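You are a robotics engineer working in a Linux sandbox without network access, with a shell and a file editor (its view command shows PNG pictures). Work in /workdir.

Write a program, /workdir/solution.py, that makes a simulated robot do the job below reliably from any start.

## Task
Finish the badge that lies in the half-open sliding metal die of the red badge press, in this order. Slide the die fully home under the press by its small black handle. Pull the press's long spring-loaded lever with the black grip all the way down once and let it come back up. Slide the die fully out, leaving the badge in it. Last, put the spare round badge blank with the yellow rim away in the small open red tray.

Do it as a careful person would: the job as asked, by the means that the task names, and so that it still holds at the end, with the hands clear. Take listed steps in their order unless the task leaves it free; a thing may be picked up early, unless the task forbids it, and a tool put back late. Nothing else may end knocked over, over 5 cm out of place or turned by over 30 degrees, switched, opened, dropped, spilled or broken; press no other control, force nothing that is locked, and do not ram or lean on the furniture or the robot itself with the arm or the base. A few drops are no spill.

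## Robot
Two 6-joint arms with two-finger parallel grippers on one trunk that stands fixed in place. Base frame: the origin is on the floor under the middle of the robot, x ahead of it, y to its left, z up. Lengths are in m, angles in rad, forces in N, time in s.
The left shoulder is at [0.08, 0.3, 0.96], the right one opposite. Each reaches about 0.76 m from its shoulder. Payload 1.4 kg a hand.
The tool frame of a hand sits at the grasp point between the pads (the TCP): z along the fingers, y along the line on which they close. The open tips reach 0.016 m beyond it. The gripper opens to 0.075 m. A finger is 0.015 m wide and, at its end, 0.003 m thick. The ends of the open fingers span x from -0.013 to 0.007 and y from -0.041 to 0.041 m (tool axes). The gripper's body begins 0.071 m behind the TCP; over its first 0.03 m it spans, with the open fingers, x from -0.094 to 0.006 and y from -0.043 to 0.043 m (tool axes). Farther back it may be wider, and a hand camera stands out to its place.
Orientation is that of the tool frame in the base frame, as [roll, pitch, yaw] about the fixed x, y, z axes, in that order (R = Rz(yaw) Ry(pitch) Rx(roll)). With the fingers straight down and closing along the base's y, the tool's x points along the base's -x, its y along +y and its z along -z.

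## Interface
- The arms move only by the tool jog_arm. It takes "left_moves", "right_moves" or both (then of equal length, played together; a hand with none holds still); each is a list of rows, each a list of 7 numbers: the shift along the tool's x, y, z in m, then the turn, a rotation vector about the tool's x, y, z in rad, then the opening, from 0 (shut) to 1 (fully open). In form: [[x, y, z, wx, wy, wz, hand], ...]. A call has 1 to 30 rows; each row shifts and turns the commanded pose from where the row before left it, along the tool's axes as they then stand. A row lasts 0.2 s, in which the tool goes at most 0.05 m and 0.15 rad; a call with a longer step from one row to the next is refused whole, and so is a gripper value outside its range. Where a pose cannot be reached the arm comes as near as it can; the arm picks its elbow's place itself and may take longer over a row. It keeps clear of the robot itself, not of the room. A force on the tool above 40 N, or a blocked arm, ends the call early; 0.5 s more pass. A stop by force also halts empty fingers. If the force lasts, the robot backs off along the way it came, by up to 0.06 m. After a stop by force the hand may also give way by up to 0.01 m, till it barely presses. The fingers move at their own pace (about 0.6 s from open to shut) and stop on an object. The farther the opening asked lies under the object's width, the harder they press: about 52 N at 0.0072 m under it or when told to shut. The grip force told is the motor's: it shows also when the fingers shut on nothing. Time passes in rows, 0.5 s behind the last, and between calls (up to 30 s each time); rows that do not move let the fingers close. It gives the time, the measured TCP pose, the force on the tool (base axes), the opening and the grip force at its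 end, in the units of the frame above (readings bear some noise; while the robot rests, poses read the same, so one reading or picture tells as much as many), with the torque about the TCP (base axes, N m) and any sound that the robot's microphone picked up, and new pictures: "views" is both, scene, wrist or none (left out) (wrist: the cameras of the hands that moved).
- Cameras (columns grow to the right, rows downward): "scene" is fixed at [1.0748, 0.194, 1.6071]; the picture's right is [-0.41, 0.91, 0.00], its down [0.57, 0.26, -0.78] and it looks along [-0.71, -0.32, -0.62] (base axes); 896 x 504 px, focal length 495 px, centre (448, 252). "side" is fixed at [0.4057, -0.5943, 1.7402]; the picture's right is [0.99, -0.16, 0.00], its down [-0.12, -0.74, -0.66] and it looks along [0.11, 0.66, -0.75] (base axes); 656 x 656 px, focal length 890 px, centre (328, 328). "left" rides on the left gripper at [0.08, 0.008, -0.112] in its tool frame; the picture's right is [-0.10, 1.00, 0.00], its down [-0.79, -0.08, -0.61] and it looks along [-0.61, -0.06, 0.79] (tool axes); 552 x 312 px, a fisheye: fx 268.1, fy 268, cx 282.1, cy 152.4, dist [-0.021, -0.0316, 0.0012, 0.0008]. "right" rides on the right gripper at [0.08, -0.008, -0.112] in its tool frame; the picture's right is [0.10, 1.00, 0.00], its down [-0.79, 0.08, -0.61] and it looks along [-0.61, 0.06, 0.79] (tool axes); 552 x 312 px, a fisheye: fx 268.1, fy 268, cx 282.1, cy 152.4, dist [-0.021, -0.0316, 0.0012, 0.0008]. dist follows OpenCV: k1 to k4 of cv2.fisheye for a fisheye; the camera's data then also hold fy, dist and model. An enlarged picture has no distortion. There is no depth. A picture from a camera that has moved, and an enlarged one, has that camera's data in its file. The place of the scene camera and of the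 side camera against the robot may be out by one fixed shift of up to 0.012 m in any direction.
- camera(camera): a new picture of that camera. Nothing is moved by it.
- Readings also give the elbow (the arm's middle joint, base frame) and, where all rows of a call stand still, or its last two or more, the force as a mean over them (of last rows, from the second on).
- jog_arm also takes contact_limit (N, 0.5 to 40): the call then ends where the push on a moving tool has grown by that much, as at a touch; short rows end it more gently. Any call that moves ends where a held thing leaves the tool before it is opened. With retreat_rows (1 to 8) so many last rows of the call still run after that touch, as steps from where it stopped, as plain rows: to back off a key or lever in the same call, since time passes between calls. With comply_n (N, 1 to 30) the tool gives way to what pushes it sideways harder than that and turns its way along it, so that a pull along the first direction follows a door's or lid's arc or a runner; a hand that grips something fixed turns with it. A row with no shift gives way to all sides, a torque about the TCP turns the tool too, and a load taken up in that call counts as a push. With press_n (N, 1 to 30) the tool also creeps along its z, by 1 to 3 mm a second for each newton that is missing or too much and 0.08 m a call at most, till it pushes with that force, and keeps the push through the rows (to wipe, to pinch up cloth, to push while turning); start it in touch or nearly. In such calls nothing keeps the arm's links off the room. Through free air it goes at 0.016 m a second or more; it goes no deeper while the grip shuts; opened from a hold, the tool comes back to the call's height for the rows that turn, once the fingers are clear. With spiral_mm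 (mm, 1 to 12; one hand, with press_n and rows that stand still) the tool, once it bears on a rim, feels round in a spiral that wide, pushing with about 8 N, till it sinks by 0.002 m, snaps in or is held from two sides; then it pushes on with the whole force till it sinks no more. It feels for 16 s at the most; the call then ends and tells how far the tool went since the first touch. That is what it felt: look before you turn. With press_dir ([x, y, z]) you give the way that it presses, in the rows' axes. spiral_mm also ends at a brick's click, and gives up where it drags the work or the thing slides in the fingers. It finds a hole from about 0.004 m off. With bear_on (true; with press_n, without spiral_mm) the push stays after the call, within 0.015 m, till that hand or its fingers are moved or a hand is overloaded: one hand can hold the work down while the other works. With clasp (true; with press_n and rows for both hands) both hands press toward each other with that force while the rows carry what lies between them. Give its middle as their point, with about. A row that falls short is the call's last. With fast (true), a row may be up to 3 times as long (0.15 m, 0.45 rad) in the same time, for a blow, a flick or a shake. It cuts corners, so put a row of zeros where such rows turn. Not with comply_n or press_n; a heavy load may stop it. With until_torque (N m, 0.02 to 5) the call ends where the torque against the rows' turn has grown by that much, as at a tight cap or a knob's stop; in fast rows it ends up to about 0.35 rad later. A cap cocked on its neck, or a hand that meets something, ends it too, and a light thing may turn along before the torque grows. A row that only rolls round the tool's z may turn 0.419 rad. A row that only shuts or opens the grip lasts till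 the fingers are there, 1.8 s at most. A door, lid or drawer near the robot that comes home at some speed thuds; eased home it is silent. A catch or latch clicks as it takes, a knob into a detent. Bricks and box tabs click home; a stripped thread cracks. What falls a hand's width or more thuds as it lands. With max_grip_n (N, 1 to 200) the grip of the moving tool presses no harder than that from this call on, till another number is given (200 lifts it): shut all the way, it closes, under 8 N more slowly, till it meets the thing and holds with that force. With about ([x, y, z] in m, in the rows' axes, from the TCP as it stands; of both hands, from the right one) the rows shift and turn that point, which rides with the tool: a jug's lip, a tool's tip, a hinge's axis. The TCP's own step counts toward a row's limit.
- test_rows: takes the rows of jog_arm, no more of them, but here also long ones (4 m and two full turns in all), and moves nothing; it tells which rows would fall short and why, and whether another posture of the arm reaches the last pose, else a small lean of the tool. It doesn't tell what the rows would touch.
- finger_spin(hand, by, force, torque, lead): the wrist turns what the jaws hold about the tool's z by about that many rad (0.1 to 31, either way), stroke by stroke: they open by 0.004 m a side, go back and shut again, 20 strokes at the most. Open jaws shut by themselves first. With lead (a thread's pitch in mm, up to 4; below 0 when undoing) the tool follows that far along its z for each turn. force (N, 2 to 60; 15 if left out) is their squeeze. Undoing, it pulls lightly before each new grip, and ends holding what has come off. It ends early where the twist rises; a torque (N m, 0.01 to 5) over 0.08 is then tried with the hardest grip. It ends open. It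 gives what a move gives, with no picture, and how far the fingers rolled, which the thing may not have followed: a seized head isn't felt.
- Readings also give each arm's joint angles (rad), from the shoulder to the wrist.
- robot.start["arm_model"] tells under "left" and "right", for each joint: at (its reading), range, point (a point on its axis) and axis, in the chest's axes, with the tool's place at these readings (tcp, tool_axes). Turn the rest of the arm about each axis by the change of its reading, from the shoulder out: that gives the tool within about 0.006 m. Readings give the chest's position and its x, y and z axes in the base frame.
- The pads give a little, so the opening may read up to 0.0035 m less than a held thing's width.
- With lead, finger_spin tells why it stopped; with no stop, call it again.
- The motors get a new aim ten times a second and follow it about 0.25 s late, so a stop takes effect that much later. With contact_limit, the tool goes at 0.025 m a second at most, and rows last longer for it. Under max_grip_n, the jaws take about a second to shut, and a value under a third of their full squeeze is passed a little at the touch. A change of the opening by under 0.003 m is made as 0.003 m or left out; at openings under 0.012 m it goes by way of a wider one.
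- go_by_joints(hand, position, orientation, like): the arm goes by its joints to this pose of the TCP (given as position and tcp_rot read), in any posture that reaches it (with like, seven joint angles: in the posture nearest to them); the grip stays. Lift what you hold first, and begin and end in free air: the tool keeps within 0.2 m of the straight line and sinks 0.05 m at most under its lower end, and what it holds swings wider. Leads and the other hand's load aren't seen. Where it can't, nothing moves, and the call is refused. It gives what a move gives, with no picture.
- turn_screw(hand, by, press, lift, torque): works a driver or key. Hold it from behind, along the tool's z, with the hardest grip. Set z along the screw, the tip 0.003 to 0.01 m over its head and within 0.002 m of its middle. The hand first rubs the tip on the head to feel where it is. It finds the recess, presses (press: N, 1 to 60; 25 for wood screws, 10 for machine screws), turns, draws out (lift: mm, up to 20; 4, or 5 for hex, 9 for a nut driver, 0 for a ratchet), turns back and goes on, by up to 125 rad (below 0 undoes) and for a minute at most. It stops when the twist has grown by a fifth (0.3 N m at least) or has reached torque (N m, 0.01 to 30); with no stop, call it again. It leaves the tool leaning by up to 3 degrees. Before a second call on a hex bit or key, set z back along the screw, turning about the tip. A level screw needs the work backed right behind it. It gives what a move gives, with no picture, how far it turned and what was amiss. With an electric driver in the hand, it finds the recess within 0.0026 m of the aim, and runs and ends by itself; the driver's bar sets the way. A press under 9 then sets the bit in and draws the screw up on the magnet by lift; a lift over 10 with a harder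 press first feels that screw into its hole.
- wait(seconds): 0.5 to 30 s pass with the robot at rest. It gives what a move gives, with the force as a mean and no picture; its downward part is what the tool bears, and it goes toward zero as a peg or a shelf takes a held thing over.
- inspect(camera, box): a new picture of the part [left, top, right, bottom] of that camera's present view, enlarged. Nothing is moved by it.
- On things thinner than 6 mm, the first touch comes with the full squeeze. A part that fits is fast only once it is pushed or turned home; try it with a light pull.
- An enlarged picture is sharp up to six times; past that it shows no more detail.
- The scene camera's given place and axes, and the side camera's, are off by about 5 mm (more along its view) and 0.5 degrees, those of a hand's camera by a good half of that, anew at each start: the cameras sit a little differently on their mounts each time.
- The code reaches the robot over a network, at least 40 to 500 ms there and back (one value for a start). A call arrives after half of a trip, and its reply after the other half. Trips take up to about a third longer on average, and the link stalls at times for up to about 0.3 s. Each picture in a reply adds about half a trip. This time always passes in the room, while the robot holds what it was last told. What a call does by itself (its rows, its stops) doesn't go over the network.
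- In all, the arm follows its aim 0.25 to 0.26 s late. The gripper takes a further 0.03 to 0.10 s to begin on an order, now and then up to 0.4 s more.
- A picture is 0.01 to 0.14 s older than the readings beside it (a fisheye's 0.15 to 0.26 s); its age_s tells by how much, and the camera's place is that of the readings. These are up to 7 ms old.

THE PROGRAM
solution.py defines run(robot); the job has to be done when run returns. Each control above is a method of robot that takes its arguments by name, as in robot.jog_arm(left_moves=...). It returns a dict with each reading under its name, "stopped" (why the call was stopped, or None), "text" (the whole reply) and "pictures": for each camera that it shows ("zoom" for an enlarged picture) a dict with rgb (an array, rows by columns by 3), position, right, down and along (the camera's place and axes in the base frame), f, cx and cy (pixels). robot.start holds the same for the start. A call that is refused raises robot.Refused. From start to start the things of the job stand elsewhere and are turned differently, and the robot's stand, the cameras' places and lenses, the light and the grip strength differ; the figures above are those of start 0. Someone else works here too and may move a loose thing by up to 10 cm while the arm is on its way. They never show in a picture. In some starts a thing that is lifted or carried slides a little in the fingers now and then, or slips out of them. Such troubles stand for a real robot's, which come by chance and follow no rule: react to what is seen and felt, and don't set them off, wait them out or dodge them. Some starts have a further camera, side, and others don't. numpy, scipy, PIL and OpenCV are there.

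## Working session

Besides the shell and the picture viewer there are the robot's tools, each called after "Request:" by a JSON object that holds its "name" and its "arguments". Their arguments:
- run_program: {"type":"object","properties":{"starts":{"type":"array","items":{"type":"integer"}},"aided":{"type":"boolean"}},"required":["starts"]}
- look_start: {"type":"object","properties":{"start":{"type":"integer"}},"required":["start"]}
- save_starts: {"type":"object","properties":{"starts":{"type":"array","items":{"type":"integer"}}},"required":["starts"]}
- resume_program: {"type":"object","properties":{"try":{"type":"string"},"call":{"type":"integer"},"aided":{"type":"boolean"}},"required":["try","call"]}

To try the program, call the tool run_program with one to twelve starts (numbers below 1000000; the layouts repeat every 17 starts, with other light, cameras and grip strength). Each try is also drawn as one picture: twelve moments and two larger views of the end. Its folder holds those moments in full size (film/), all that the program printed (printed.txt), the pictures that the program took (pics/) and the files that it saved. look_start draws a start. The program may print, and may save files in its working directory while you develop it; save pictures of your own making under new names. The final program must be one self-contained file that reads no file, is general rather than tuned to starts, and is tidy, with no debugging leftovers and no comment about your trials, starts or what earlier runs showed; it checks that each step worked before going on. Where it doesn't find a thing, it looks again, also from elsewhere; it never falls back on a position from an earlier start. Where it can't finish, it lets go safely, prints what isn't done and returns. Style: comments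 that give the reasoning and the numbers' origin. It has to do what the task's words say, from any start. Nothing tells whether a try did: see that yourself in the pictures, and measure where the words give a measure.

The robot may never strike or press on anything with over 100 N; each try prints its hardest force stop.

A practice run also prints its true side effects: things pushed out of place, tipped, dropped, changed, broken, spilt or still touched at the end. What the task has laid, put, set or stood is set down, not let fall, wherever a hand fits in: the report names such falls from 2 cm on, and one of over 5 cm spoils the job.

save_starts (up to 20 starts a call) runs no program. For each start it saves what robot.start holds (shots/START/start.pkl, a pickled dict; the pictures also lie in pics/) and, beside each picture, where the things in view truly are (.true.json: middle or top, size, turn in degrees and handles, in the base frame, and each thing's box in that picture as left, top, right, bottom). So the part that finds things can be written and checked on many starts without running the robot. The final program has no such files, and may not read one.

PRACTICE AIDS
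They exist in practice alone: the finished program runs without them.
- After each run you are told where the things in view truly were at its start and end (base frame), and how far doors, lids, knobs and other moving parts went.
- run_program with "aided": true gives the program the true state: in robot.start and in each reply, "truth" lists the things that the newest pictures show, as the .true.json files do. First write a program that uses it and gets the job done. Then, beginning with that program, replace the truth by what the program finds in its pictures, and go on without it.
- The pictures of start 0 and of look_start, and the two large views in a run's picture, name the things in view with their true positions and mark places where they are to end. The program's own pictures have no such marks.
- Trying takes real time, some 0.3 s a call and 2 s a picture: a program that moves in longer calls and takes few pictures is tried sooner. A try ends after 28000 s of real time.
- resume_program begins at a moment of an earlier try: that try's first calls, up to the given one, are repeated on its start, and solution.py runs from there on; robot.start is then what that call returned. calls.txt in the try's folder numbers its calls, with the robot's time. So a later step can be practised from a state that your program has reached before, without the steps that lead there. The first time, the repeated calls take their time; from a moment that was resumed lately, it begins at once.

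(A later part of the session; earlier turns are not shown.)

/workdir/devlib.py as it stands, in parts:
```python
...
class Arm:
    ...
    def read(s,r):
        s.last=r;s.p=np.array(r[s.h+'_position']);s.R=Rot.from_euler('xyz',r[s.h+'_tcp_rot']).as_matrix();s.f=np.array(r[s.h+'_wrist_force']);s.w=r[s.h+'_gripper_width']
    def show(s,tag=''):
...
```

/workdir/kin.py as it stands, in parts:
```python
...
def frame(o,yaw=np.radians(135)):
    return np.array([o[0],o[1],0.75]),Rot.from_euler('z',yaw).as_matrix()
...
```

View /workdir/pics/a.png

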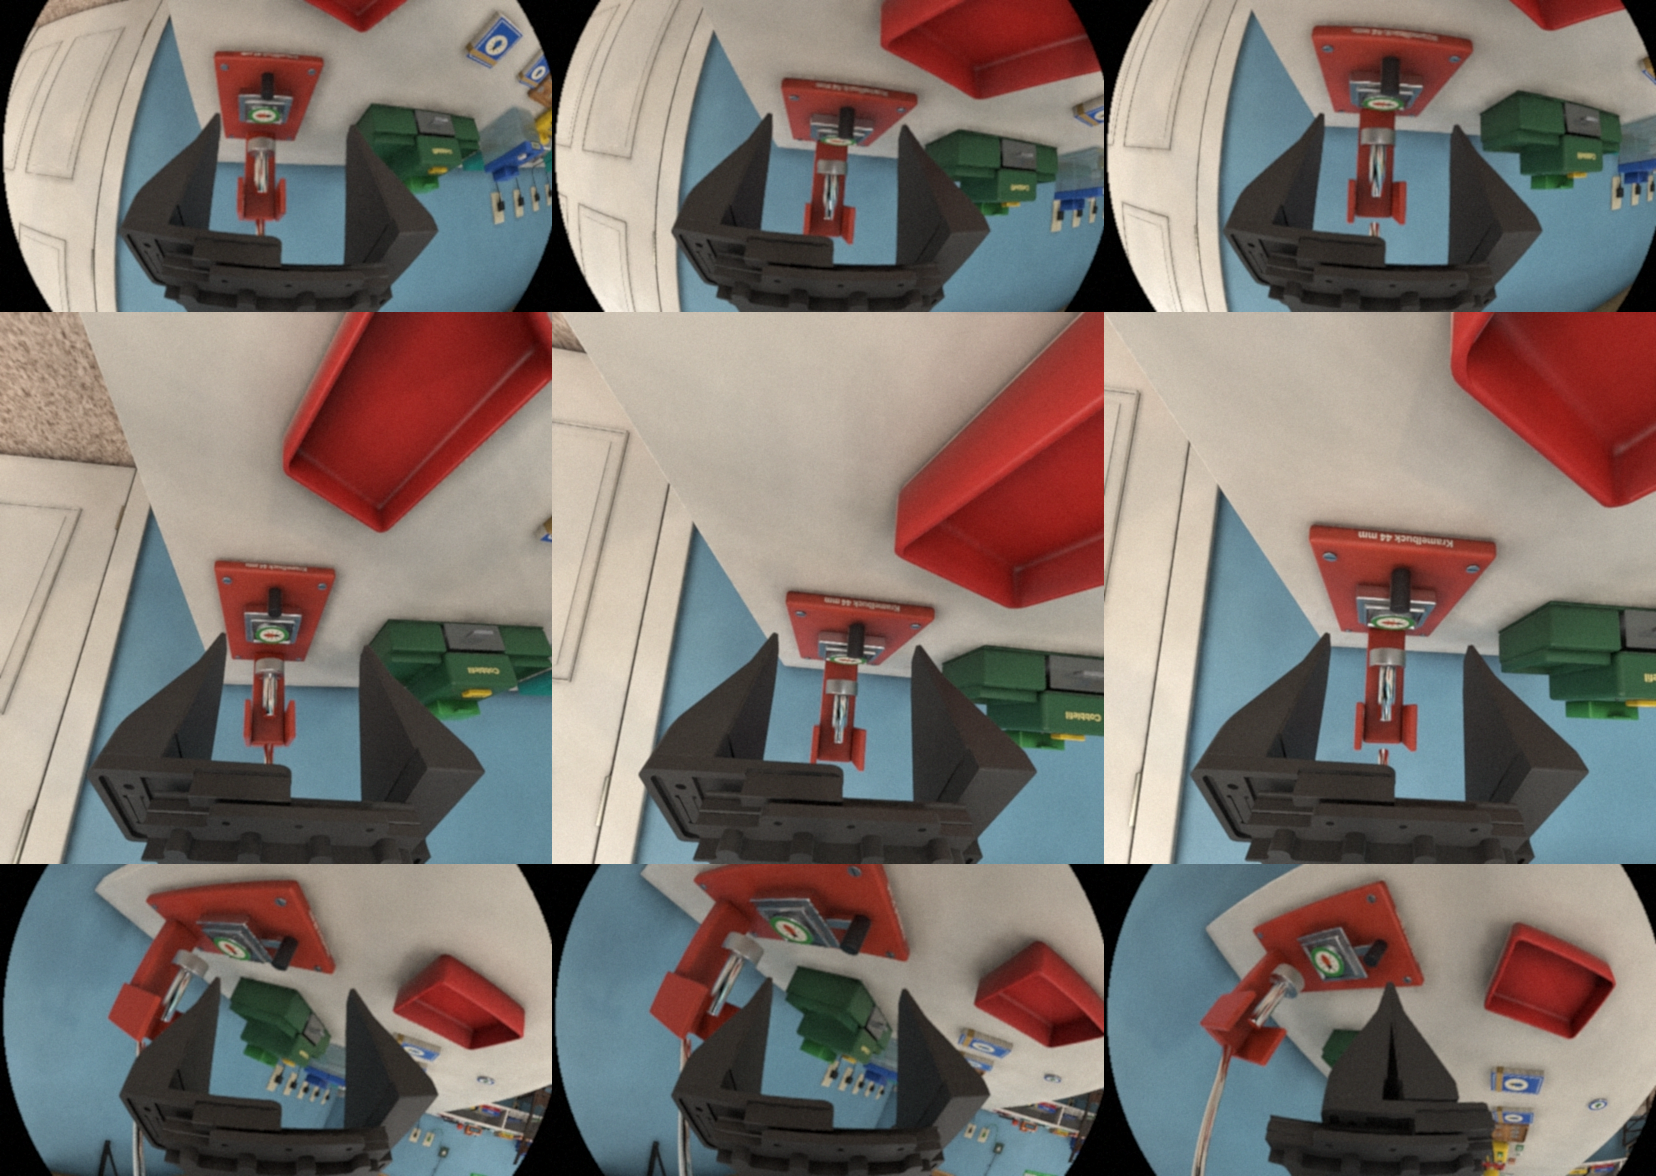

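```bash
mkdir -p /workdir/src; cd /workdir; cat > src/10_vision.py <<'E'
# ---------------------------------------------------------------- geometry

UP = np.array([0.0, 0.0, 1.0])


def unit(v):
    v = np.asarray(v, float)
    return v / (np.linalg.norm(v, axis=-1, keepdims=True) + 1e-12)


def turn(rotvec):
    return Rotation.from_rotvec(rotvec).as_matrix()


def rotvec(matrix):
    return Rotation.from_matrix(matrix).as_rotvec()


class Pose:
    """A place and axes. a @ b chains two poses, a(points) carries points."""

    def __init__(self, p=(0, 0, 0), R=np.eye(3)):
        self.p, self.R = np.array(p, float), np.array(R, float)

    def __matmul__(self, other):
        return Pose(self(other.p), self.R @ other.R)

    def __call__(self, points):
        return np.asarray(points, float) @ self.R.T + self.p

    def inv(self):
        return Pose(-self.p @ self.R, self.R.T)

    def shifted(self, by):
        return Pose(self.p + by, self.R)


def flat_pose(x, y, z, yaw):
    return Pose([x, y, z], turn(UP * yaw))


class View:
    """A picture with its camera, pinhole or fisheye."""

    def __init__(self, picture):
        self.rgb = np.asarray(picture["rgb"], np.float32)
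        self.size = np.array(self.rgb.shape[1::-1])
        axes = np.column_stack([picture[k] for k in ("right", "down", "along")])
        self.pose = Pose(picture["position"], turn(rotvec(axes)))
        self.f = np.array([picture["f"], picture.get("fy", picture["f"])])
        self.centre = np.array([picture["cx"], picture["cy"]]) - 0.5
        self.dist = picture["dist"] if picture.get("model") == "fisheye" else None
        self.usable = np.ones(self.rgb.shape[:2], np.uint8)
        self.maps = {}

    def pixels(self, points):
        """Pixels of points given in the camera's own frame."""
        xy, z = points[..., :2], points[..., 2:]
        if self.dist is None:
            return self.centre + self.f * xy / np.maximum(z, 1e-3)
        r = np.linalg.norm(xy, axis=-1, keepdims=True) + 1e-9
        a = np.arctan2(r, z)
        # The lens polynomial folds back past its image circle (about 1.05 rad).
        k = np.minimum(a, 1.1) ** 2
        return self.centre + self.f * xy / r * a * np.polyval([*self.dist[::-1], 1], k)

    def sample(self, image, pixels):
        shape = pixels.shape[:-1]
        at = pixels.reshape(-1, 2).T[::-1]
        return ndimage.map_coordinates(image, at, order=1, cval=0).reshape(shape)

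    def colour(self, name):
        """How much each pixel is of that colour. Ratios, so the light's level cancels."""
        if name not in self.maps:
            r, g, b = cv2.GaussianBlur(self.rgb, (0, 0), 0.6).transpose(2, 0, 1)
            top = np.maximum(np.maximum(r, g), b)
            self.maps[name] = {
                "red": lambda: np.clip(((r - np.maximum(g, b)) / (top + 8) - 0.22) / 0.22, 0, 1),
                "green": lambda: np.clip(((g - np.maximum(r, b)) / (top + 8) - 0.05) / 0.2, 0, 1),
                "yellow": lambda: np.clip(((g - b) / (top + 8) - 0.22) / 0.18, 0, 1)
                * np.clip((g / (r + 1) - 0.68) / 0.08, 0, 1) * np.clip((1.12 - g / (r + 1)) / 0.08, 0, 1),
                "black": lambda: np.clip((0.6 - top / np.percentile(top, 70)) / 0.3, 0, 1),
            }[name]().astype(np.float32)
        return self.maps[name]


# ---------------------------------------------------------------- outline fitting

class Solid:
    """A convex body with the curves that can form its outline.

    An outline lies at `radius` beside such a curve: a rounded edge beside the
    edge of the box's core, a cylinder's flank beside its axis. Colour None is
    chrome, which mirrors its surroundings and so gives no edge to trust.
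    """

    def __init__(self, colour, normals, offsets, points, tangents, radius):
        self.colour, self.normals, self.offsets = colour, normals, offsets
        self.points, self.tangents, self.radius = points, tangents, radius

    def depth(self, eye, rays):
        """Where each ray enters the body, inf if it misses."""
        along = rays @ self.normals.T
        t = (self.offsets - self.normals @ eye) / np.where(np.abs(along) < 1e-9, 1e-9, along)
        enter = np.where(along <= -1e-9, t, 0).max(1)
        return np.where(enter < np.where(along > -1e-9, t, np.inf).min(1), enter, np.inf)


def box(colour, low, high, rounding=0.0, counts=(16, 12, 4)):
    low, high, eye = np.array(low, float), np.array(high, float), np.eye(3)
    points, tangents = [], []
    for k, n in enumerate(counts):
        for corner in ((0, 0), (0, 1), (1, 0), (1, 1)):
            share = np.empty((n, 3))
            share[:, k] = (np.arange(n) + 0.5) / n
            share[:, [(k + 1) % 3, (k + 2) % 3]] = corner
            points.append(low + rounding + share * (high - low - 2 * rounding))
            tangents.append(np.tile(eye[k], (n, 1)))
    points = np.vstack(points)
    # Seen across a corner a rounded box is up to 0.3 of the rounding smaller.
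    offsets = np.r_[high, -low] - 0.3 * rounding
    return Solid(colour, np.vstack([eye, -eye]), offsets, points, np.vstack(tangents),
                 np.full(len(points), rounding))


def cylinder(colour, a, b, radius, around=16, along=8):
    a, b = np.array(a, float), np.array(b, float)
    axis = unit(b - a)
    e1 = unit(np.cross(axis, [0.3, 0.5, 0.8]))
    angle = np.arange(around)[:, None] * 2 * np.pi / around
    spokes = np.cos(angle) * e1 + np.sin(angle) * np.cross(axis, e1)
    rim = np.cross(axis, spokes)
    middle = a + (np.arange(along)[:, None] + 0.5) / max(along, 1) * (b - a)
    return Solid(colour, np.vstack([spokes, axis, -axis]), np.r_[spokes @ a + radius, axis @ b, -axis @ a],
                 np.vstack([a + radius * spokes, b + radius * spokes, middle]),
                 np.vstack([rim, rim, np.tile(axis, (along, 1))]),
                 np.r_[np.zeros(2 * around), np.full(along, radius)])


def outline_candidates(solids, eye):
    """Both sides of every curve as seen from eye: points, outward normals, owners, radii."""
    points = np.vstack([s.points for s in solids])
    radius = np.concatenate([s.radius for s in solids])
    owner = np.concatenate([np.full(len(s.points), i) for i, s in enumerate(solids)])
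    normal = unit(np.cross(np.vstack([s.tangents for s in solids]), points - eye))
    normal, radius = np.vstack([normal, -normal]), np.tile(radius, 2)
    return np.vstack([points, points]) + radius[:, None] * normal, normal, np.tile(owner, 2), radius


def visible_outline(view, solids, camera):
    """The candidates that show as a border between two colours: indices, pixels, normals, colours."""
    points, normal, owner, radius = outline_candidates(solids, camera.p)
    colours = np.array([s.colour or "chrome" for s in solids] + ["nothing"])

    def first_hit(targets):
        rays = unit(targets - camera.p)
        depths = [s.depth(camera.p, rays) for s in solids] + [np.full(len(rays), 1e3)]
        return np.argmin(depths, axis=0)

    pixel = np.linalg.norm(points - camera.p, axis=1) / view.f[0]
    margin = (np.maximum(pixel, 0.0006) + np.minimum(0.5 * radius, 0.002))[:, None] * normal
    inside, outside = first_hit(points - margin), first_hit(points + margin)
    own, other = colours[owner], colours[outside]
    # A body of plain colour shows by the hole that it leaves in the colour round it.
    hole = own == "plain"
    keep = (inside == owner) & (own != other) & (own != "chrome") & ((other != "chrome") | (own != "red"))
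    keep &= ~hole | (other != "nothing")
    keep &= ~((own == "red") & (other == "black"))
    to_camera = camera.inv()
    uv = view.pixels(to_camera(points))
    n = unit(view.pixels(to_camera(points + margin)) - uv)
    keep &= view.sample(view.usable, uv) > 0
    n[hole] *= -1
    index = np.flatnonzero(keep)
    return index, uv[index], n[index], np.where(hole, other, own)[index]


def find_edges(view, uv, n, colours, reach):
    """Along each normal, the offset (pixels) at which the colour ends, and how clear that is."""
    steps = np.arange(-reach - 4, reach + 4.1, 0.5)
    line = uv[:, None] + steps[:, None] * n[:, None]
    profile = np.zeros(line.shape[:2])
    for name in set(colours):
        profile[colours == name] = view.sample(view.colour(name), line[colours == name])
    drop = -ndimage.gaussian_filter1d(profile, 2.0, order=1, axis=1) * 5.0
    drop *= ndimage.minimum_filter1d(view.sample(view.usable, line), 5, axis=1)
    # Of two like edges the nearer one is the likelier.
    best = 8 + np.argmax((drop * (1 - 0.4 * (steps / (reach + 1)) ** 2))[:, 8:-8], axis=1)
    rows = np.arange(len(uv))
    # The thresholds of the colour maps shift a blurred edge, so place it
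    # afresh where the raw colour is half way between that of its two sides.
    near = np.arange(-2.5, 2.6, 0.5)
    line = uv[:, None] + (steps[best][:, None] + near)[..., None] * n[:, None]
    rgb = np.stack([view.sample(view.rgb[..., k], line) for k in range(3)], -1)
    before, after = rgb[:, :2].mean(1, keepdims=True), rgb[:, -2:].mean(1, keepdims=True)
    share = ((rgb - after) * (before - after)).sum(-1) / (((before - after) ** 2).sum(-1) + 1e-6)
    return steps[best] + 0.5 * (np.clip(share, 0, 1).sum(1) - len(near) / 2), drop[rows, best]


class Fit:
    """Fits a model's outlines to views.

    scene(x) gives the solids and each view's camera pose in the model's frame;
    x starts at zero and sigma is how far each entry may plausibly stray.
    """

    def __init__(self, views, scene, sigma, start=None):
        self.views, self.scene, self.sigma = views, scene, np.array(sigma, float)
        self.x = np.zeros(len(sigma)) if start is None else np.array(start, float)
        self.spread = self.sigma

    def edges(self, x, reach):
        solids, cameras = self.scene(x)
        found = []
        for view, camera in zip(self.views, cameras):
            index, uv, n, colours = visible_outline(view, solids, camera)
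            offset, clear = find_edges(view, uv, n, colours, reach) if len(index) else (np.zeros(0),) * 2
            found.append((index, uv, n, colours, offset, clear))
        return found

    def refine(self, reaches):
        for reach in reaches:
            found = self.edges(self.x, reach)

            def along_normals(x):
                solids, cameras = self.scene(x)
                return np.concatenate([
                    (view.pixels(camera.inv()(outline_candidates(solids, camera.p)[0][f[0]])) * f[2]).sum(1)
                    for view, camera, f in zip(self.views, cameras, found)])

            offset, clear = (np.concatenate([f[k] for f in found]) for k in (4, 5))
            here = along_normals(self.x)
            J = np.column_stack([(along_normals(self.x + 0.01 * d) - here) / 0.01 for d in np.diag(self.sigma)])
            step = np.zeros(len(self.x))
            for scale in np.geomspace(reach, max(0.6, reach / 6), 6):
                # Neighbouring edge points err together, hence a variance of 4 px^2 each.
                w = (clear > 0.25) / (1 + ((offset - J @ step) / scale) ** 2) ** 2 / 4
                H = J.T @ (w[:, None] * J) + np.eye(len(step))
                step = np.linalg.solve(H, J.T @ (w * offset) - self.x / self.sigma)
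            self.x = self.x + step * self.sigma
            self.spread = np.sqrt(np.diag(np.linalg.inv(H))) * self.sigma
        return self

    def agreement(self, colour=None, within=1.5):
        """The share of the predicted outline that is there, and the number of such points."""
        found = self.edges(self.x, 3)
        good = np.concatenate([((np.abs(f[4]) < within) & (f[5] > 0.25))[(f[3] == colour) | (colour is None)]
                               for f in found])
        return good.sum() / max(len(good), 1), int(good.sum())
E
cat > src/00_head.py <<'E'
import cv2
import numpy as np
from scipy import ndimage
from scipy.optimize import least_squares
from scipy.spatial.transform import Rotation

E
cat > dbg.py <<'E'
import cv2,numpy as np
def draw(fit,k=0,scale=1,x=None):
    v=fit.views[k]; im=np.clip(v.rgb[...,::-1]*(0.6+0.4*(v.usable>0))[...,None],0,255).astype('u1').copy()
    im=cv2.resize(im,None,fx=scale,fy=scale,interpolation=cv2.INTER_CUBIC)
    idx,uv,n,col,off,clear=fit.edges(fit.x if x is None else x,3)[k]
    for p,o,c in zip(uv,off,clear):
        ok=abs(o)<1.5 and c>0.25
        cv2.circle(im,tuple(((p+0.5)*scale*16-8).astype(int)),20,(0,255,0) if ok else (255,0,255),-1,cv2.LINE_AA,4)
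    return im
def sheet(ims,cols,path,size=None):
    h=max(i.shape[0] for i in ims);w=max(i.shape[1] for i in ims)
    rows=(len(ims)+cols-1)//cols; M=np.zeros((rows*h,cols*w,3),'u1')
    for k,i in enumerate(ims): M[k//cols*h:k//cols*h+i.shape[0],k%cols*w:k%cols*w+i.shape[1]]=i
    if size: M=cv2.resize(M,None,fx=size,fy=size,interpolation=cv2.INTER_AREA)
    cv2.imwrite(path,M)
E
cat > t_model.py <<'E'
exec(open('src/00_head.py').read()+open('src/10_vision.py').read())
import pickle,time,dbg
np.set_printoptions(precision=4,suppress=True,linewidth=160)
D=dict(bx0=-0.08,bx1=0.14,by=0.065,bz=0.015,br=0.003,cx0=-0.07,cx1=-0.035,cy=0.023,cz=0.165,kx0=-0.07,kx1=0.018,ky0=0.024,ky1=0.032,kz0=0.113,kz1=0.163,
 sx0=-0.065,sx1=0.125,sy=0.052,sr=0.005,nx=0.0645,nr=0.008,nz0=0.024,nz1=0.048,gr=0.012,gl=0.04,ri=0.0145,ro=0.0215)
def model(d,slide=0.05,ang=0):
    g=np.array([-0.02,0,0.16])+turn([0,ang,0])@[0.0907,0,0.17]
    S=[box('red',[d['bx0'],-d['by'],0],[d['bx1'],d['by'],d['bz']],d['br'],(24,16,1)),
       box('red',[d['cx0'],-d['cy'],0.01],[d['cx1'],d['cy'],d['cz']],0.004,(3,4,16))]
    for s in(-1,1):
        y=sorted([s*d['ky0'],s*d['ky1']])
        S.append(box('red',[d['kx0'],y[0],d['kz0']],[d['kx1'],y[1],d['kz1']],0.002,(10,1,6)))
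        for x in(d['sx0'],d['sx1']): S.append(cylinder('plain',[x,s*d['sy'],0.014],[x,s*d['sy'],0.0165],d['sr'],8,0))
    S+=[cylinder(None,[0,0,0.053],[0,0,0.072],0.024,12,0),cylinder(None,[0,0,0.06],[0,0,0.134],0.010,8,0),
        cylinder(None,[-0.02,0,0.16],g,0.011,8,0),
        box(None,[slide-0.036,-0.036,0.014],[slide+0.036,0.036,0.033],0,(1,1,1)),
        box(None,[slide,-0.007,0.014],[slide+0.06,0.007,0.029],0,(1,1,1)),
        cylinder('green',[slide,0,0.0365],[slide,0,0.037],d['ro'],32,0),
        cylinder('plain',[slide,0,0.0366],[slide,0,0.0371],d['ri'],24,0),
        cylinder('black',[slide+d['nx'],0,d['nz0']],[slide+d['nx'],0,d['nz1']],d['nr'],16,8),
        cylinder('black',g-[0,d['gl'],0],g+[0,d['gl'],0],d['gr'],12,12)]
    return S
views=[];cams=[];sig=[]
for run,o in (('002_start11',(0.661,-0.1802)),('002_start0',(0.6966,-0.2156))):
    Z=pickle.load(open(f'runs/{run}/zooms.pkl','rb'))
    for k in (0,1,4,5):
        v=View(Z[k]['pictures']['zoom']);views.append(v);cams.append(flat_pose(*o,0.75,np.radians(135)).inv()@v.pose);sig.append((0.007,0.009))
L=pickle.load(open('runs/003_start0/log.pkl','rb'))
for l in L[1:7]:
    v=View(l['zoom'][0]);views.append(v);cams.append(flat_pose(0.6966,-0.2156,0.75,np.radians(135)).inv()@v.pose);sig.append((0.015,0.06))
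    m=cv2.morphologyEx((v.rgb.max(2)<85).astype('u1'),cv2.MORPH_OPEN,np.ones((5,5)));n,lab=cv2.connectedComponents(m)
    v.usable=1-cv2.dilate((lab==lab[530,280]).astype('u1'),np.ones((9,9)))
def mv(c,x): return Pose(c.p+x[:3],turn(x[3:6])@c.R)
ims=[];X=[]
for v,c,s in zip(views,cams,sig):
    t=time.time()
    f=Fit([v],lambda x:(model(D),[mv(c,x)]),[s[0]]*3+[s[1]]*3).refine([40,30,20,12,8,5,3])
    print(f.x,f.agreement(),round(time.time()-t,2));X.append(f.x)
keys=list(D)
def scene(x): return model({k:D[k]+e for k,e in zip(keys,x)}),[mv(c,x[len(keys)+6*i:][:6]) for i,c in enumerate(cams)]
f=Fit(views,scene,[0.003]*len(keys)+[e for s in sig for e in [s[0]]*3+[s[1]]*3],np.r_[np.zeros(len(keys)),np.ravel(X)]).refine([6,4,3,3])
print({k:round(float(D[k]+e)*1000,1) for k,e in zip(keys,f.x)},f.agreement());print(f.x[len(keys):].reshape(-1,6))
dbg.sheet([dbg.draw(f,k)[:560,:700] for k in (0,2,6,9,11,12)],3,'pics/a.png')
E
python3 t_model.py
```

```text
[ 0.0032 -0.003   0.0017  0.0006 -0.0002  0.    ] (np.float64(0.5224913494809689), 151) 0.21
[ 0.002  -0.0011  0.0027 -0.002  -0.001  -0.0003] (np.float64(0.6707317073170732), 55) 0.18
[ 0.005  -0.0037 -0.0016  0.0015  0.0018  0.0048] (np.float64(0.5743440233236151), 197) 0.21
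[ 0.0044 -0.003  -0.0044  0.0032  0.0016  0.0035] (np.float64(0.61875), 198) 0.21
[ 0.0036 -0.0007 -0.0028 -0.0003  0.0009  0.0009] (np.float64(0.5584795321637427), 191) 0.21
[-0.0002 -0.001  -0.0071  0.0028 -0.0036  0.0006] (np.float64(0.6823899371069182), 217) 0.2
[-0.0013  0.0036 -0.0018 -0.0045  0.0011 -0.0033] (np.float64(0.6194968553459119), 197) 0.2
[-0.0016  0.0034 -0.002  -0.0046  0.0011 -0.0027] (np.float64(0.638095238095238), 201) 0.2
[ 0.006  -0.0009  0.0132 -0.0555 -0.0038  0.009 ] (np.float64(0.7225), 289) 0.19Traceback (most recent call last):
  File "/workdir/t_model.py", line 37, in <module>
    f=Fit([v],lambda x:(model(D),[mv(c,x)]),[s[0]]*3+[s[1]]*3).refine([40,30,20,12,8,5,3])
  File "<string>", line 229, in refine
  File "<string>", line 223, in edges
  File "<string>", line 190, in find_edges
  File "<string>", line 83, in colour
KeyError: np.str_('chrome')
```

View /workdir/pics/a.png

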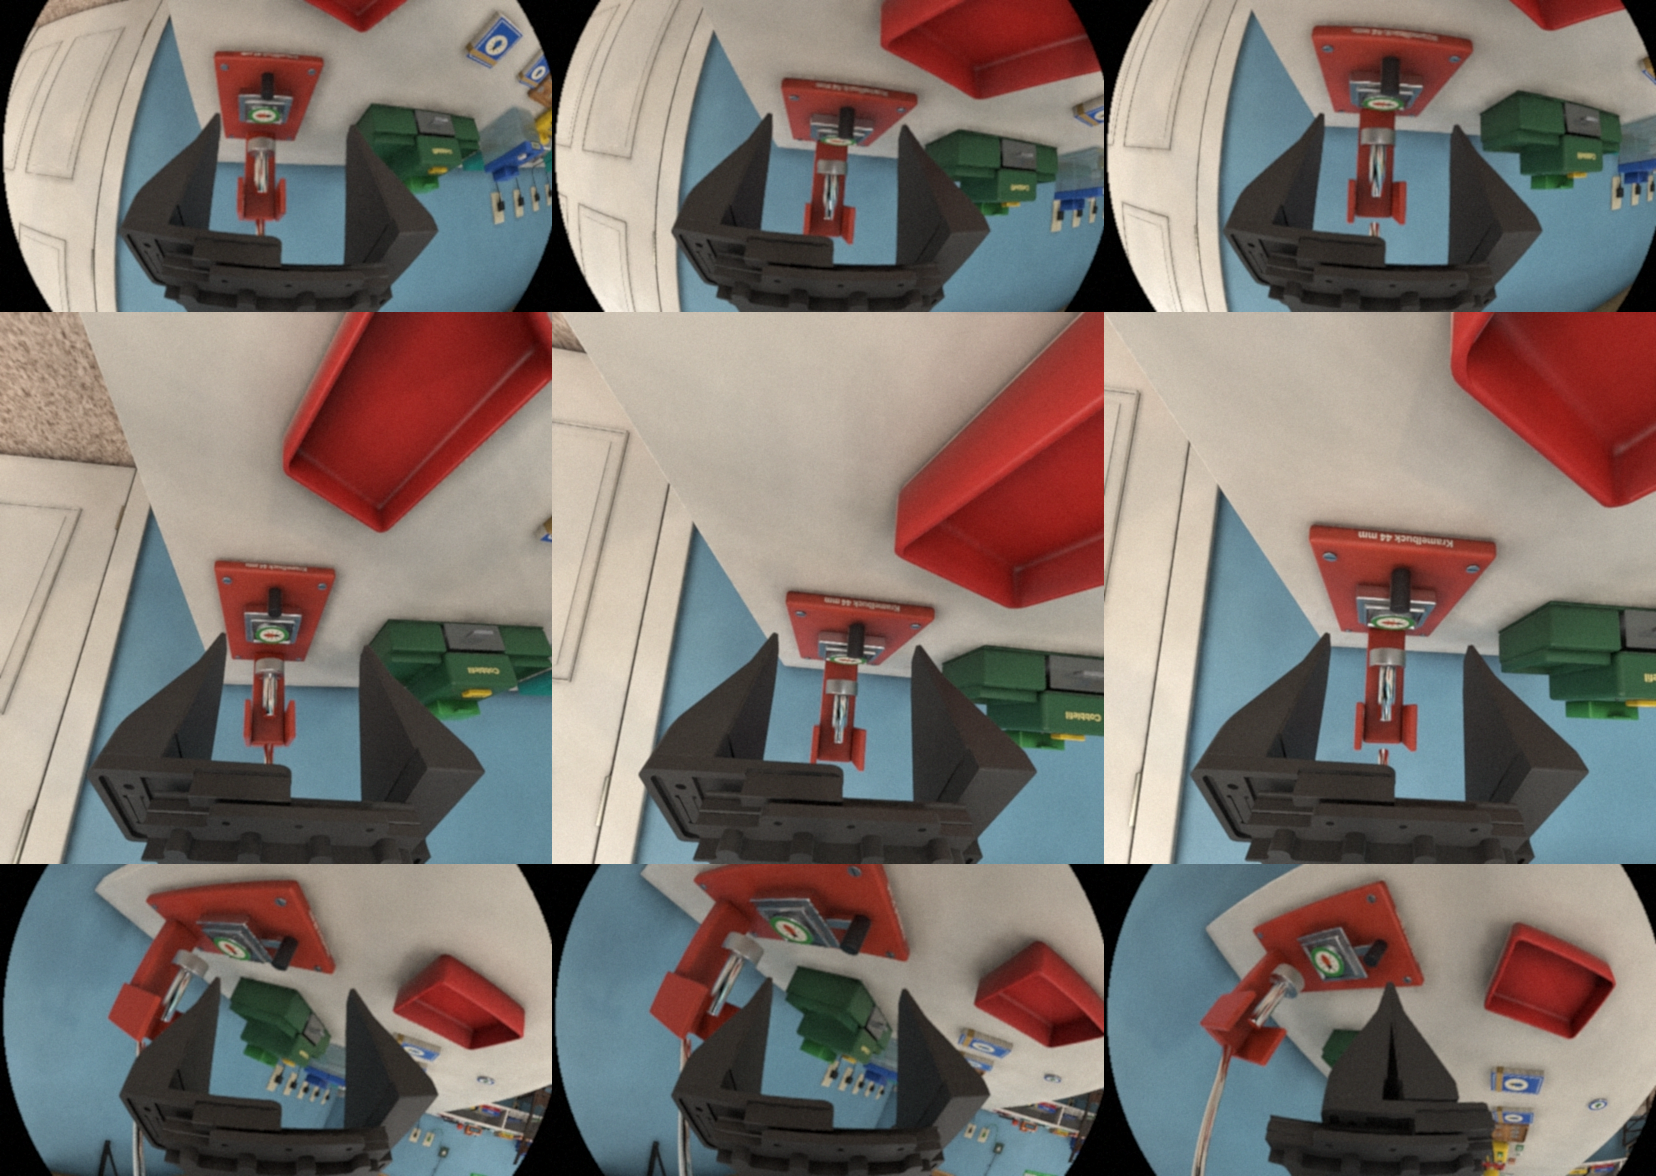

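```bash
cd /workdir; python3 - <<'E'
s=open('src/10_vision.py').read()
s=s.replace('''    keep &= ~hole | (other != "nothing")\n''','''    keep &= ~hole | np.isin(other, ("red", "green", "yellow"))\n''')
open('src/10_vision.py','w').write(s)
E
python3 t_model.py && cp pics/a.png pics/model1.png
```

```text
[ 0.0032 -0.003   0.0017  0.0006 -0.0002  0.    ] (np.float64(0.5224913494809689), 151) 0.21
[ 0.002  -0.0011  0.0027 -0.002  -0.001  -0.0003] (np.float64(0.6707317073170732), 55) 0.18
[ 0.005  -0.0037 -0.0016  0.0015  0.0018  0.0048] (np.float64(0.5743440233236151), 197) 0.2
[ 0.0044 -0.003  -0.0044  0.0032  0.0016  0.0035] (np.float64(0.61875), 198) 0.2
[ 0.0036 -0.0007 -0.0028 -0.0003  0.0009  0.0009] (np.float64(0.5584795321637427), 191) 0.19
[-0.0002 -0.001  -0.0071  0.0028 -0.0036  0.0006] (np.float64(0.6823899371069182), 217) 0.19
[-0.0013  0.0036 -0.0018 -0.0045  0.0011 -0.0033] (np.float64(0.6194968553459119), 197) 0.19
[-0.0016  0.0034 -0.002  -0.0046  0.0011 -0.0027] (np.float64(0.638095238095238), 201) 0.19
[ 0.006  -0.0009  0.0132 -0.0555 -0.0038  0.009 ] (np.float64(0.7225), 289) 0.19
[ 0.009   0.0089  0.0063 -0.0265 -0.0273  0.0121] (np.float64(0.6256983240223464), 224) 0.19
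[ 0.0106  0.0061  0.0095 -0.0252 -0.0264  0.0175] (np.float64(0.6082474226804123), 236) 0.19
[ 0.0018  0.0106  0.0079 -0.0285 -0.0131  0.0199] (np.float64(0.7192982456140351), 205) 0.18
[ 0.0024  0.0101  0.0072 -0.0268 -0.0061  0.0224] (np.float64(0.7191780821917808), 210) 0.19
[ 0.0008  0.0029  0.0042 -0.0313 -0.0115  0.008 ] (np.float64(0.7128712871287128), 216) 0.19
{'bx0': -80.1, 'bx1': 140.3, 'by': 66.0, 'bz': 14.2, 'br': 7.1, 'cx0': -69.7, 'cx1': -39.9, 'cy': 24.3, 'cz': 163.5, 'kx0': -67.4, 'kx1': 17.5, 'ky0': 25.1, 'ky1': 32.8, 'kz0': 114.5, 'kz1': 164.2, 'sx0': -65.3, 'sx1': 125.1, 'sy': 52.1, 'sr': 4.4, 'nx': 64.0, 'nr': 7.6, 'nz0': 16.9, 'nz1': 46.7, 'gr': 11.7, 'gl': 39.7, 'ri': 15.7, 'ro': 21.7} (np.float64(0.8794413637297186), 4282)
[[-0.0019 -0.0002 -0.001  -0.0002 -0.0002 -0.0015]
 [-0.0005 -0.0001 -0.0049  0.0004  0.0025 -0.0014]
 [ 0.0047  0.0002 -0.0019 -0.0014  0.0011  0.0056]
 [ 0.0052 -0.0007 -0.0021 -0.0005  0.0022  0.0049]
 [ 0.0011  0.0019 -0.0066 -0.     -0.0018  0.0002]
 [-0.0008  0.0022 -0.0086  0.0009 -0.0032 -0.0012]
 [-0.0002 -0.     -0.0023 -0.0016  0.0031 -0.0019]
 [-0.0001 -0.0003 -0.0025 -0.0015  0.0031 -0.002 ]
 [ 0.0071 -0.002   0.0141 -0.0541 -0.0041  0.0054]
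 [ 0.007   0.0051  0.0033 -0.0161 -0.0163  0.0005]
 [ 0.0082  0.0036  0.0037 -0.0224 -0.0071  0.0074]
 [ 0.0044  0.0059  0.0035 -0.0267  0.0065  0.0056]
 [ 0.0038  0.0073  0.0041 -0.0294  0.0078  0.0117]
 [ 0.0012  0.0026  0.007  -0.02   -0.0144  0.009 ]]
```

View /workdir/pics/model1.png

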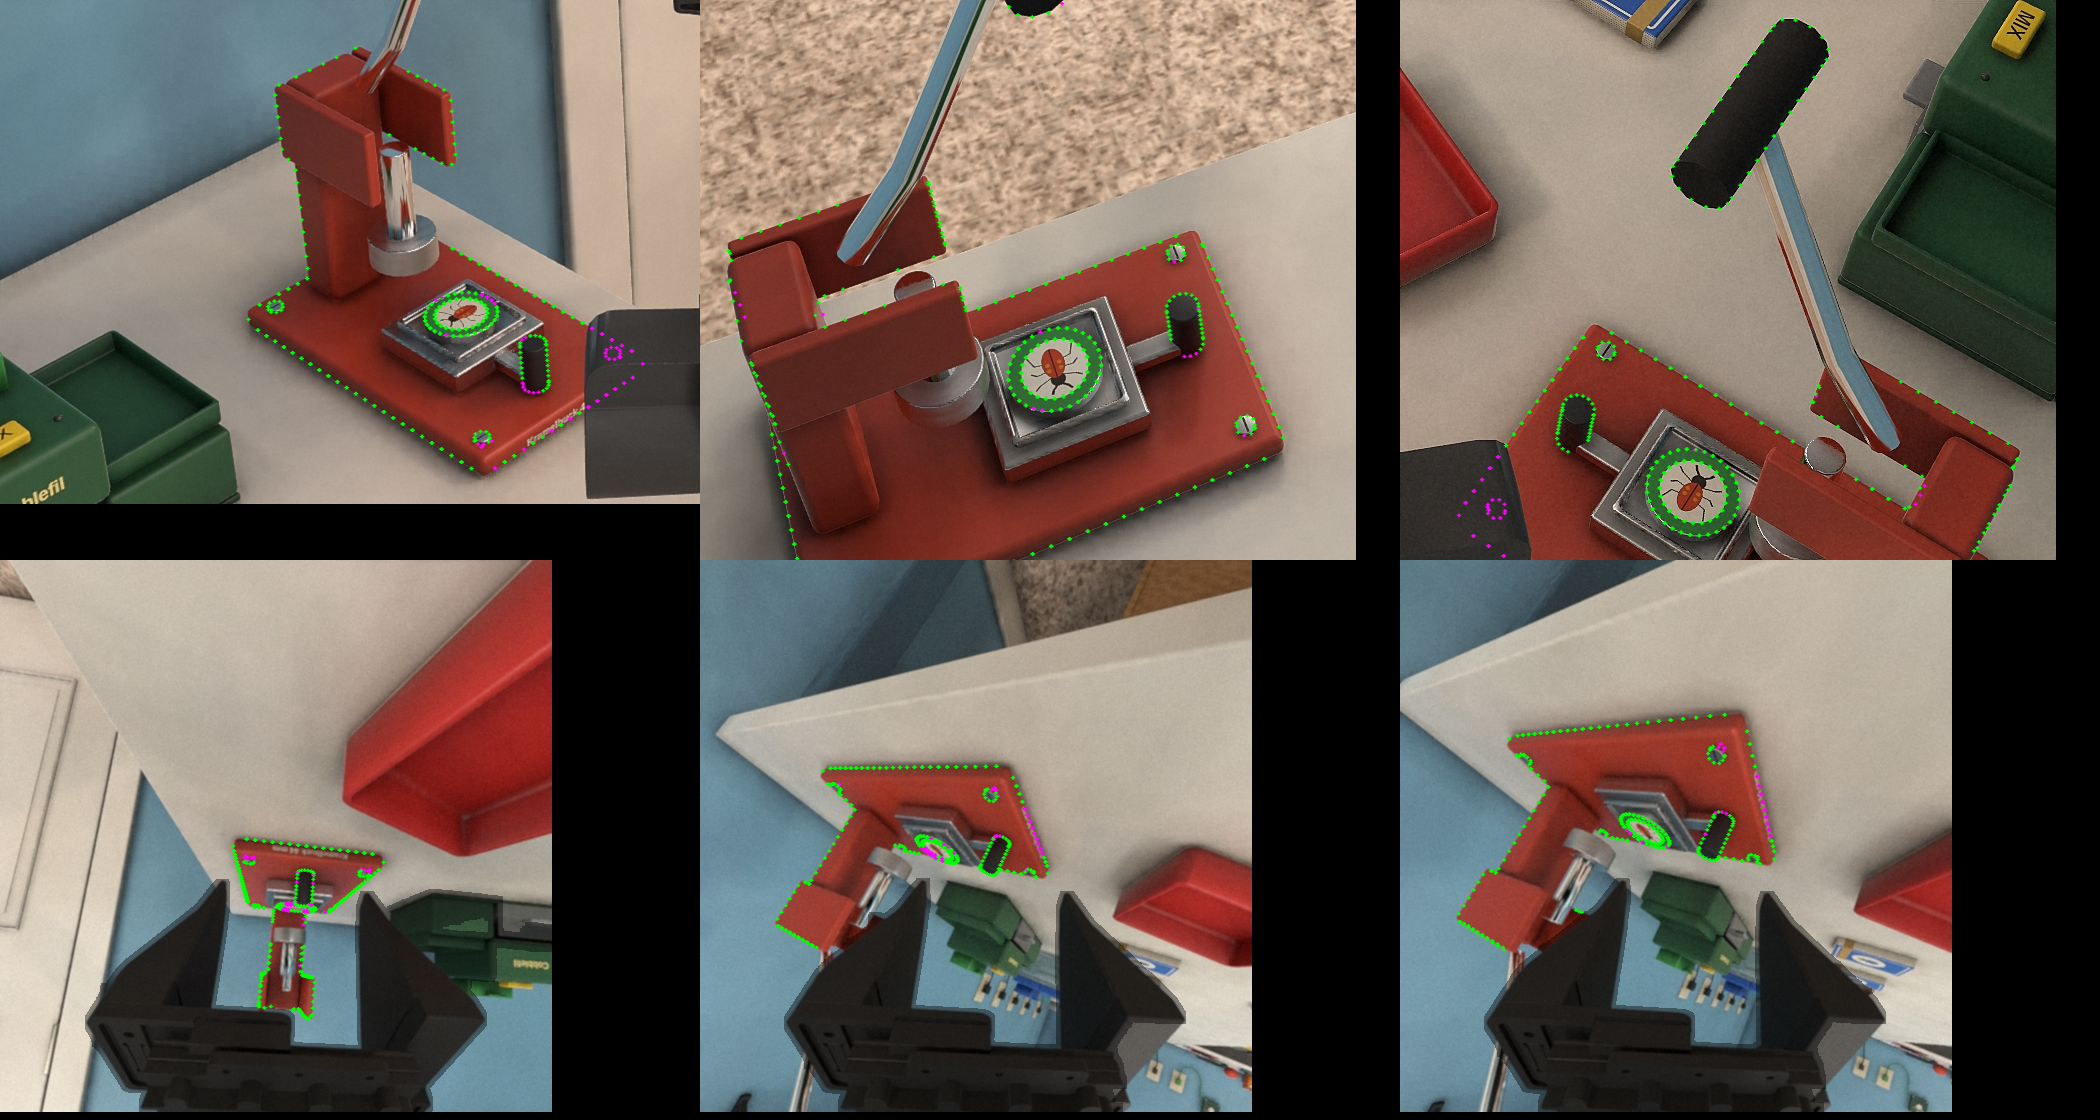

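```bash
cd /workdir; cat > t_hand.py <<'E'
exec(open('src/00_head.py').read()+open('src/10_vision.py').read())
import pickle,time,dbg
np.set_printoptions(precision=4,suppress=True,linewidth=160)
ims=[]
for hand in ('left','right'):
    acc=[]
    for s in range(17):
        st=pickle.load(open(f'shots/{s}/start.pkl','rb'))
        v=View(st['pictures'][hand]);T=Pose(st[hand+'_position'],Rotation.from_euler('xyz',st[hand+'_tcp_rot']).as_matrix())
        c=T.inv()@v.pose
        if s<4: print(hand,s,c.p,rotvec(c.R),v.f,v.centre,v.dist,v.size,v.rgb.mean())
        # rectify on the plane x=0.006 of the tool
        ys=np.arange(-0.085,0.085,0.0003);zs=np.arange(0.035,-0.105,-0.0003)
        Y,Z=np.meshgrid(ys,zs);uv=v.pixels(c.inv()(np.stack([Y*0+0.006,Y,Z],-1))).astype('f4')
        o=cv2.remap(v.rgb,uv[...,0],uv[...,1],1);o=o/np.percentile(o,90);acc.append(o)
    for o in (np.median(acc,0),acc[3]):
        o=(255*np.clip(o,0,1)**0.6).astype('u1')[...,::-1].copy()
        for g in np.arange(-0.08,0.081,0.02): k=int(round((g+0.085)/0.0003)); cv2.line(o,(k,0),(k,o.shape[0]),(0,255,255) if abs(g)<1e-6 else (0,160,0))
        for g in np.arange(-0.1,0.03,0.02): k=int(round((0.035-g)/0.0003)); cv2.line(o,(0,k),(o.shape[1],k),(0,255,255) if abs(g)<1e-6 else (0,160,0))
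        ims.append(o)
dbg.sheet(ims,2,'pics/fingers1.png')
E
python3 t_hand.py
```

```text
left 0 [ 0.0808  0.0078 -0.1119] [-0.4959 -0.5489  1.6022] [268.1 268. ] [281.6 151.9] [-0.021  -0.0316  0.0012  0.0008] [552 312] 61.784645
left 1 [ 0.0811  0.0078 -0.1119] [-0.4987 -0.5485  1.6034] [268.1 268. ] [281.6 151.9] [-0.021  -0.0316  0.0012  0.0008] [552 312] 138.7473
left 2 [ 0.0809  0.0077 -0.1117] [-0.4985 -0.5477  1.602 ] [268.1 268. ] [281.6 151.9] [-0.021  -0.0316  0.0012  0.0008] [552 312] 135.0661
left 3 [ 0.0811  0.0079 -0.1118] [-0.4949 -0.5495  1.6016] [268.1 268. ] [281.6 151.9] [-0.021  -0.0316  0.0012  0.0008] [552 312] 158.72371
right 0 [ 0.08   -0.0074 -0.1107] [-0.5327 -0.4848  1.4156] [268.1 268. ] [281.6 151.9] [-0.021  -0.0316  0.0012  0.0008] [552 312] 118.55553
right 1 [ 0.08   -0.0078 -0.1107] [-0.5372 -0.4857  1.4169] [268.1 268. ] [281.6 151.9] [-0.021  -0.0316  0.0012  0.0008] [552 312] 114.67308
right 2 [ 0.0799 -0.0075 -0.1108] [-0.5348 -0.483   1.4158] [268.1 268. ] [281.6 151.9] [-0.021  -0.0316  0.0012  0.0008] [552 312] 106.92297
right 3 [ 0.08   -0.0078 -0.1106] [-0.5332 -0.4848  1.4159] [268.1 268. ] [281.6 151.9] [-0.021  -0.0316  0.0012  0.0008] [552 312] 109.80056
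```

View /workdir/pics/fingers1.png

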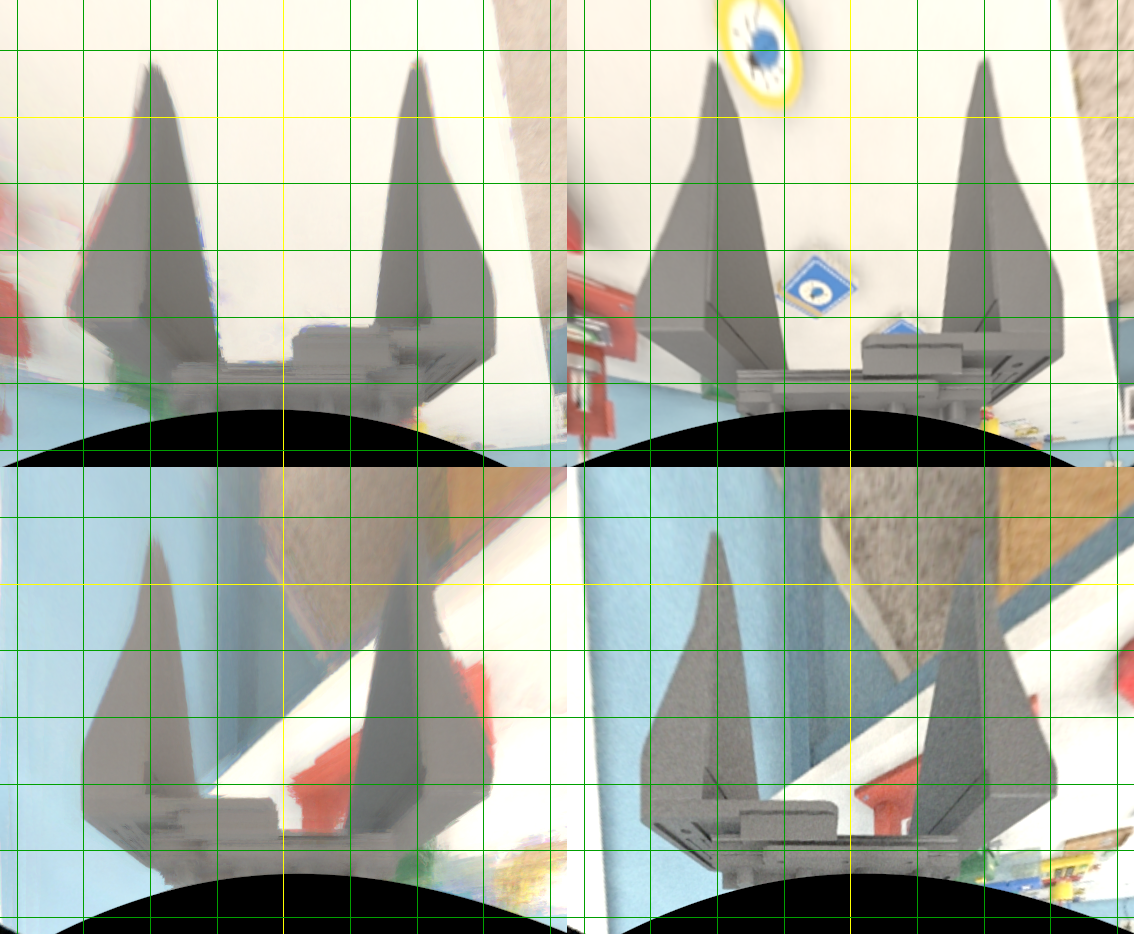

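```bash
cd /workdir; python3 - <<'E'
s=open('src/10_vision.py').read()
s=s.replace('''def outline_candidates(''','''def taper(colour, end, root, along=10):
    """The body between two four-cornered faces; the end face's edges count as outline too."""
    lines = [(a, b, along) for a, b in zip(end, root)] + [(a, b, 3) for a, b in zip(end, np.roll(end, 1, 0))]
    points = np.vstack([a + (np.arange(n)[:, None] + 0.5) / n * (b - a) for a, b, n in lines])
    tangents = np.vstack([np.tile(unit(b - a), (n, 1)) for a, b, n in lines])
    planes = ConvexHull(np.vstack([end, root])).equations
    return Solid(colour, planes[:, :3], -planes[:, 3], points, tangents, np.zeros(len(points)))


def outline_candidates(''')
open('src/10_vision.py','w').write(s)
s=open('src/00_head.py').read()
s=s.replace("from scipy.spatial.transform","from scipy.spatial import ConvexHull\nfrom scipy.spatial.transform")
open('src/00_head.py','w').write(s)
E
cat > t_hand2.py <<'E'
exec(open('src/00_head.py').read()+open('src/10_vision.py').read())
import pickle,time,dbg
np.set_printoptions(precision=4,suppress=True,linewidth=160)
D=dict(z0=0.0155,i0=0.0,t0=0.003,t1=0.008,t2=0.025,xa0=-0.006,xa1=-0.034,xa2=-0.085,z1=-0.012)
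def model(d,w=0.075):
    S=[]
    for s in(-1,1):
        sec=[np.array([[0.006,s*(w/2+i),z],[0.006,s*(w/2+t),z],[xa,s*(w/2+t),z],[xa,s*(w/2+i),z]]) for z,i,t,xa in((d['z0'],d['i0'],d['t0'],d['xa0']),(d['z1'],0.001,d['t1'],d['xa1']),(-0.048,0.003,d['t2'],d['xa2']))]
        S+=[taper('black',sec[0],sec[1]),taper('black',sec[1],sec[2])]
    S.append(box(None,[-0.094,-0.066,-0.1],[0.007,0.066,-0.047],0,(1,1,1)))
    return S
def mv(c,x): return Pose(c.p+x[:3],turn(x[3:6])@c.R)
views=[];cams=[]
for s in range(17):
    for hand in('left',):
        st=pickle.load(open(f'shots/{s}/start.pkl','rb'))
        v=View(st['pictures'][hand]);T=Pose(st[hand+'_position'],Rotation.from_euler('xyz',st[hand+'_tcp_rot']).as_matrix())
        views.append(v);cams.append(T.inv()@v.pose)
keys=list(D)
def scene(x): return model({k:D[k]+e for k,e in zip(keys,x)}),[mv(c,x[len(keys)+6*i:][:6]) for i,c in enumerate(cams)]
f=Fit(views,scene,[0.002]*5+[0.01]*3+[0.004]+([0.002]*3+[0.004]*3)*len(cams)).refine([8,6,4,3,3])
print({k:round(float(D[k]+e)*1000,1) for k,e in zip(keys,f.x)},f.agreement());X=f.x[len(keys):].reshape(-1,6);print(np.round(X*1000,1),X.std(0));print(f.spread[len(keys):][:6])
dbg.sheet([dbg.draw(f,k,2)[150:560,200:950] for k in (0,2,6,9)],2,'pics/fingers2.png')
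E
python3 t_hand2.py
```

```text
{'z0': 16.5, 'i0': 0.8, 't0': 3.6, 't1': 8.6, 't2': 24.3, 'xa0': -5.8, 'xa1': -27.8, 'xa2': -84.1, 'z1': -10.7} (np.float64(0.9405705229793978), 1187)
[[-0.4  1.   1.9 -0.5  0.5 -0.4]
 [-0.5 -4.2 -1.1  2.2 -0.7  1.6]
 [ 1.2 -0.  -1.4 -0.2  0.3  0.3]
 [-1.3  0.1  1.5 -1.2 -0.1  0.5]
 [ 0.8  2.2  0.8 -0.2  0.3 -1.4]
 [ 0.1 -2.3  1.   1.5  0.5  0.5]
 [ 0.3 -1.7  0.2  1.5 -0.   0.3]
 [-1.8  0.2 -1.3 -1.1 -1.1  0.7]
 [-1.5 -2.4 -0.2  0.9 -1.1  1.2]
 [-0.9  0.2 -0.5 -0.2 -0.6 -0.1]
 [-1.1  0.6  1.5  0.5  0.1 -1. ]
 [-0.8 -0.7  2.2  0.4 -0.1  0.1]
 [ 3.  -0.4 -1.7  0.2  0.8  0.4]
 [ 2.4 -2.5  0.7  1.   1.7  1.2]
 [-2.7 -0.7  0.8  1.  -0.7 -0.4]
 [-1.6  0.7 -3.1 -0.2 -1.6 -0.2]
 [ 1.  -0.3 -2.1  0.2 -0.4  0.3]] [0.0015 0.0015 0.0015 0.0009 0.0008 0.0007]
[0.0007 0.0006 0.001  0.0034 0.0037 0.0036]
```

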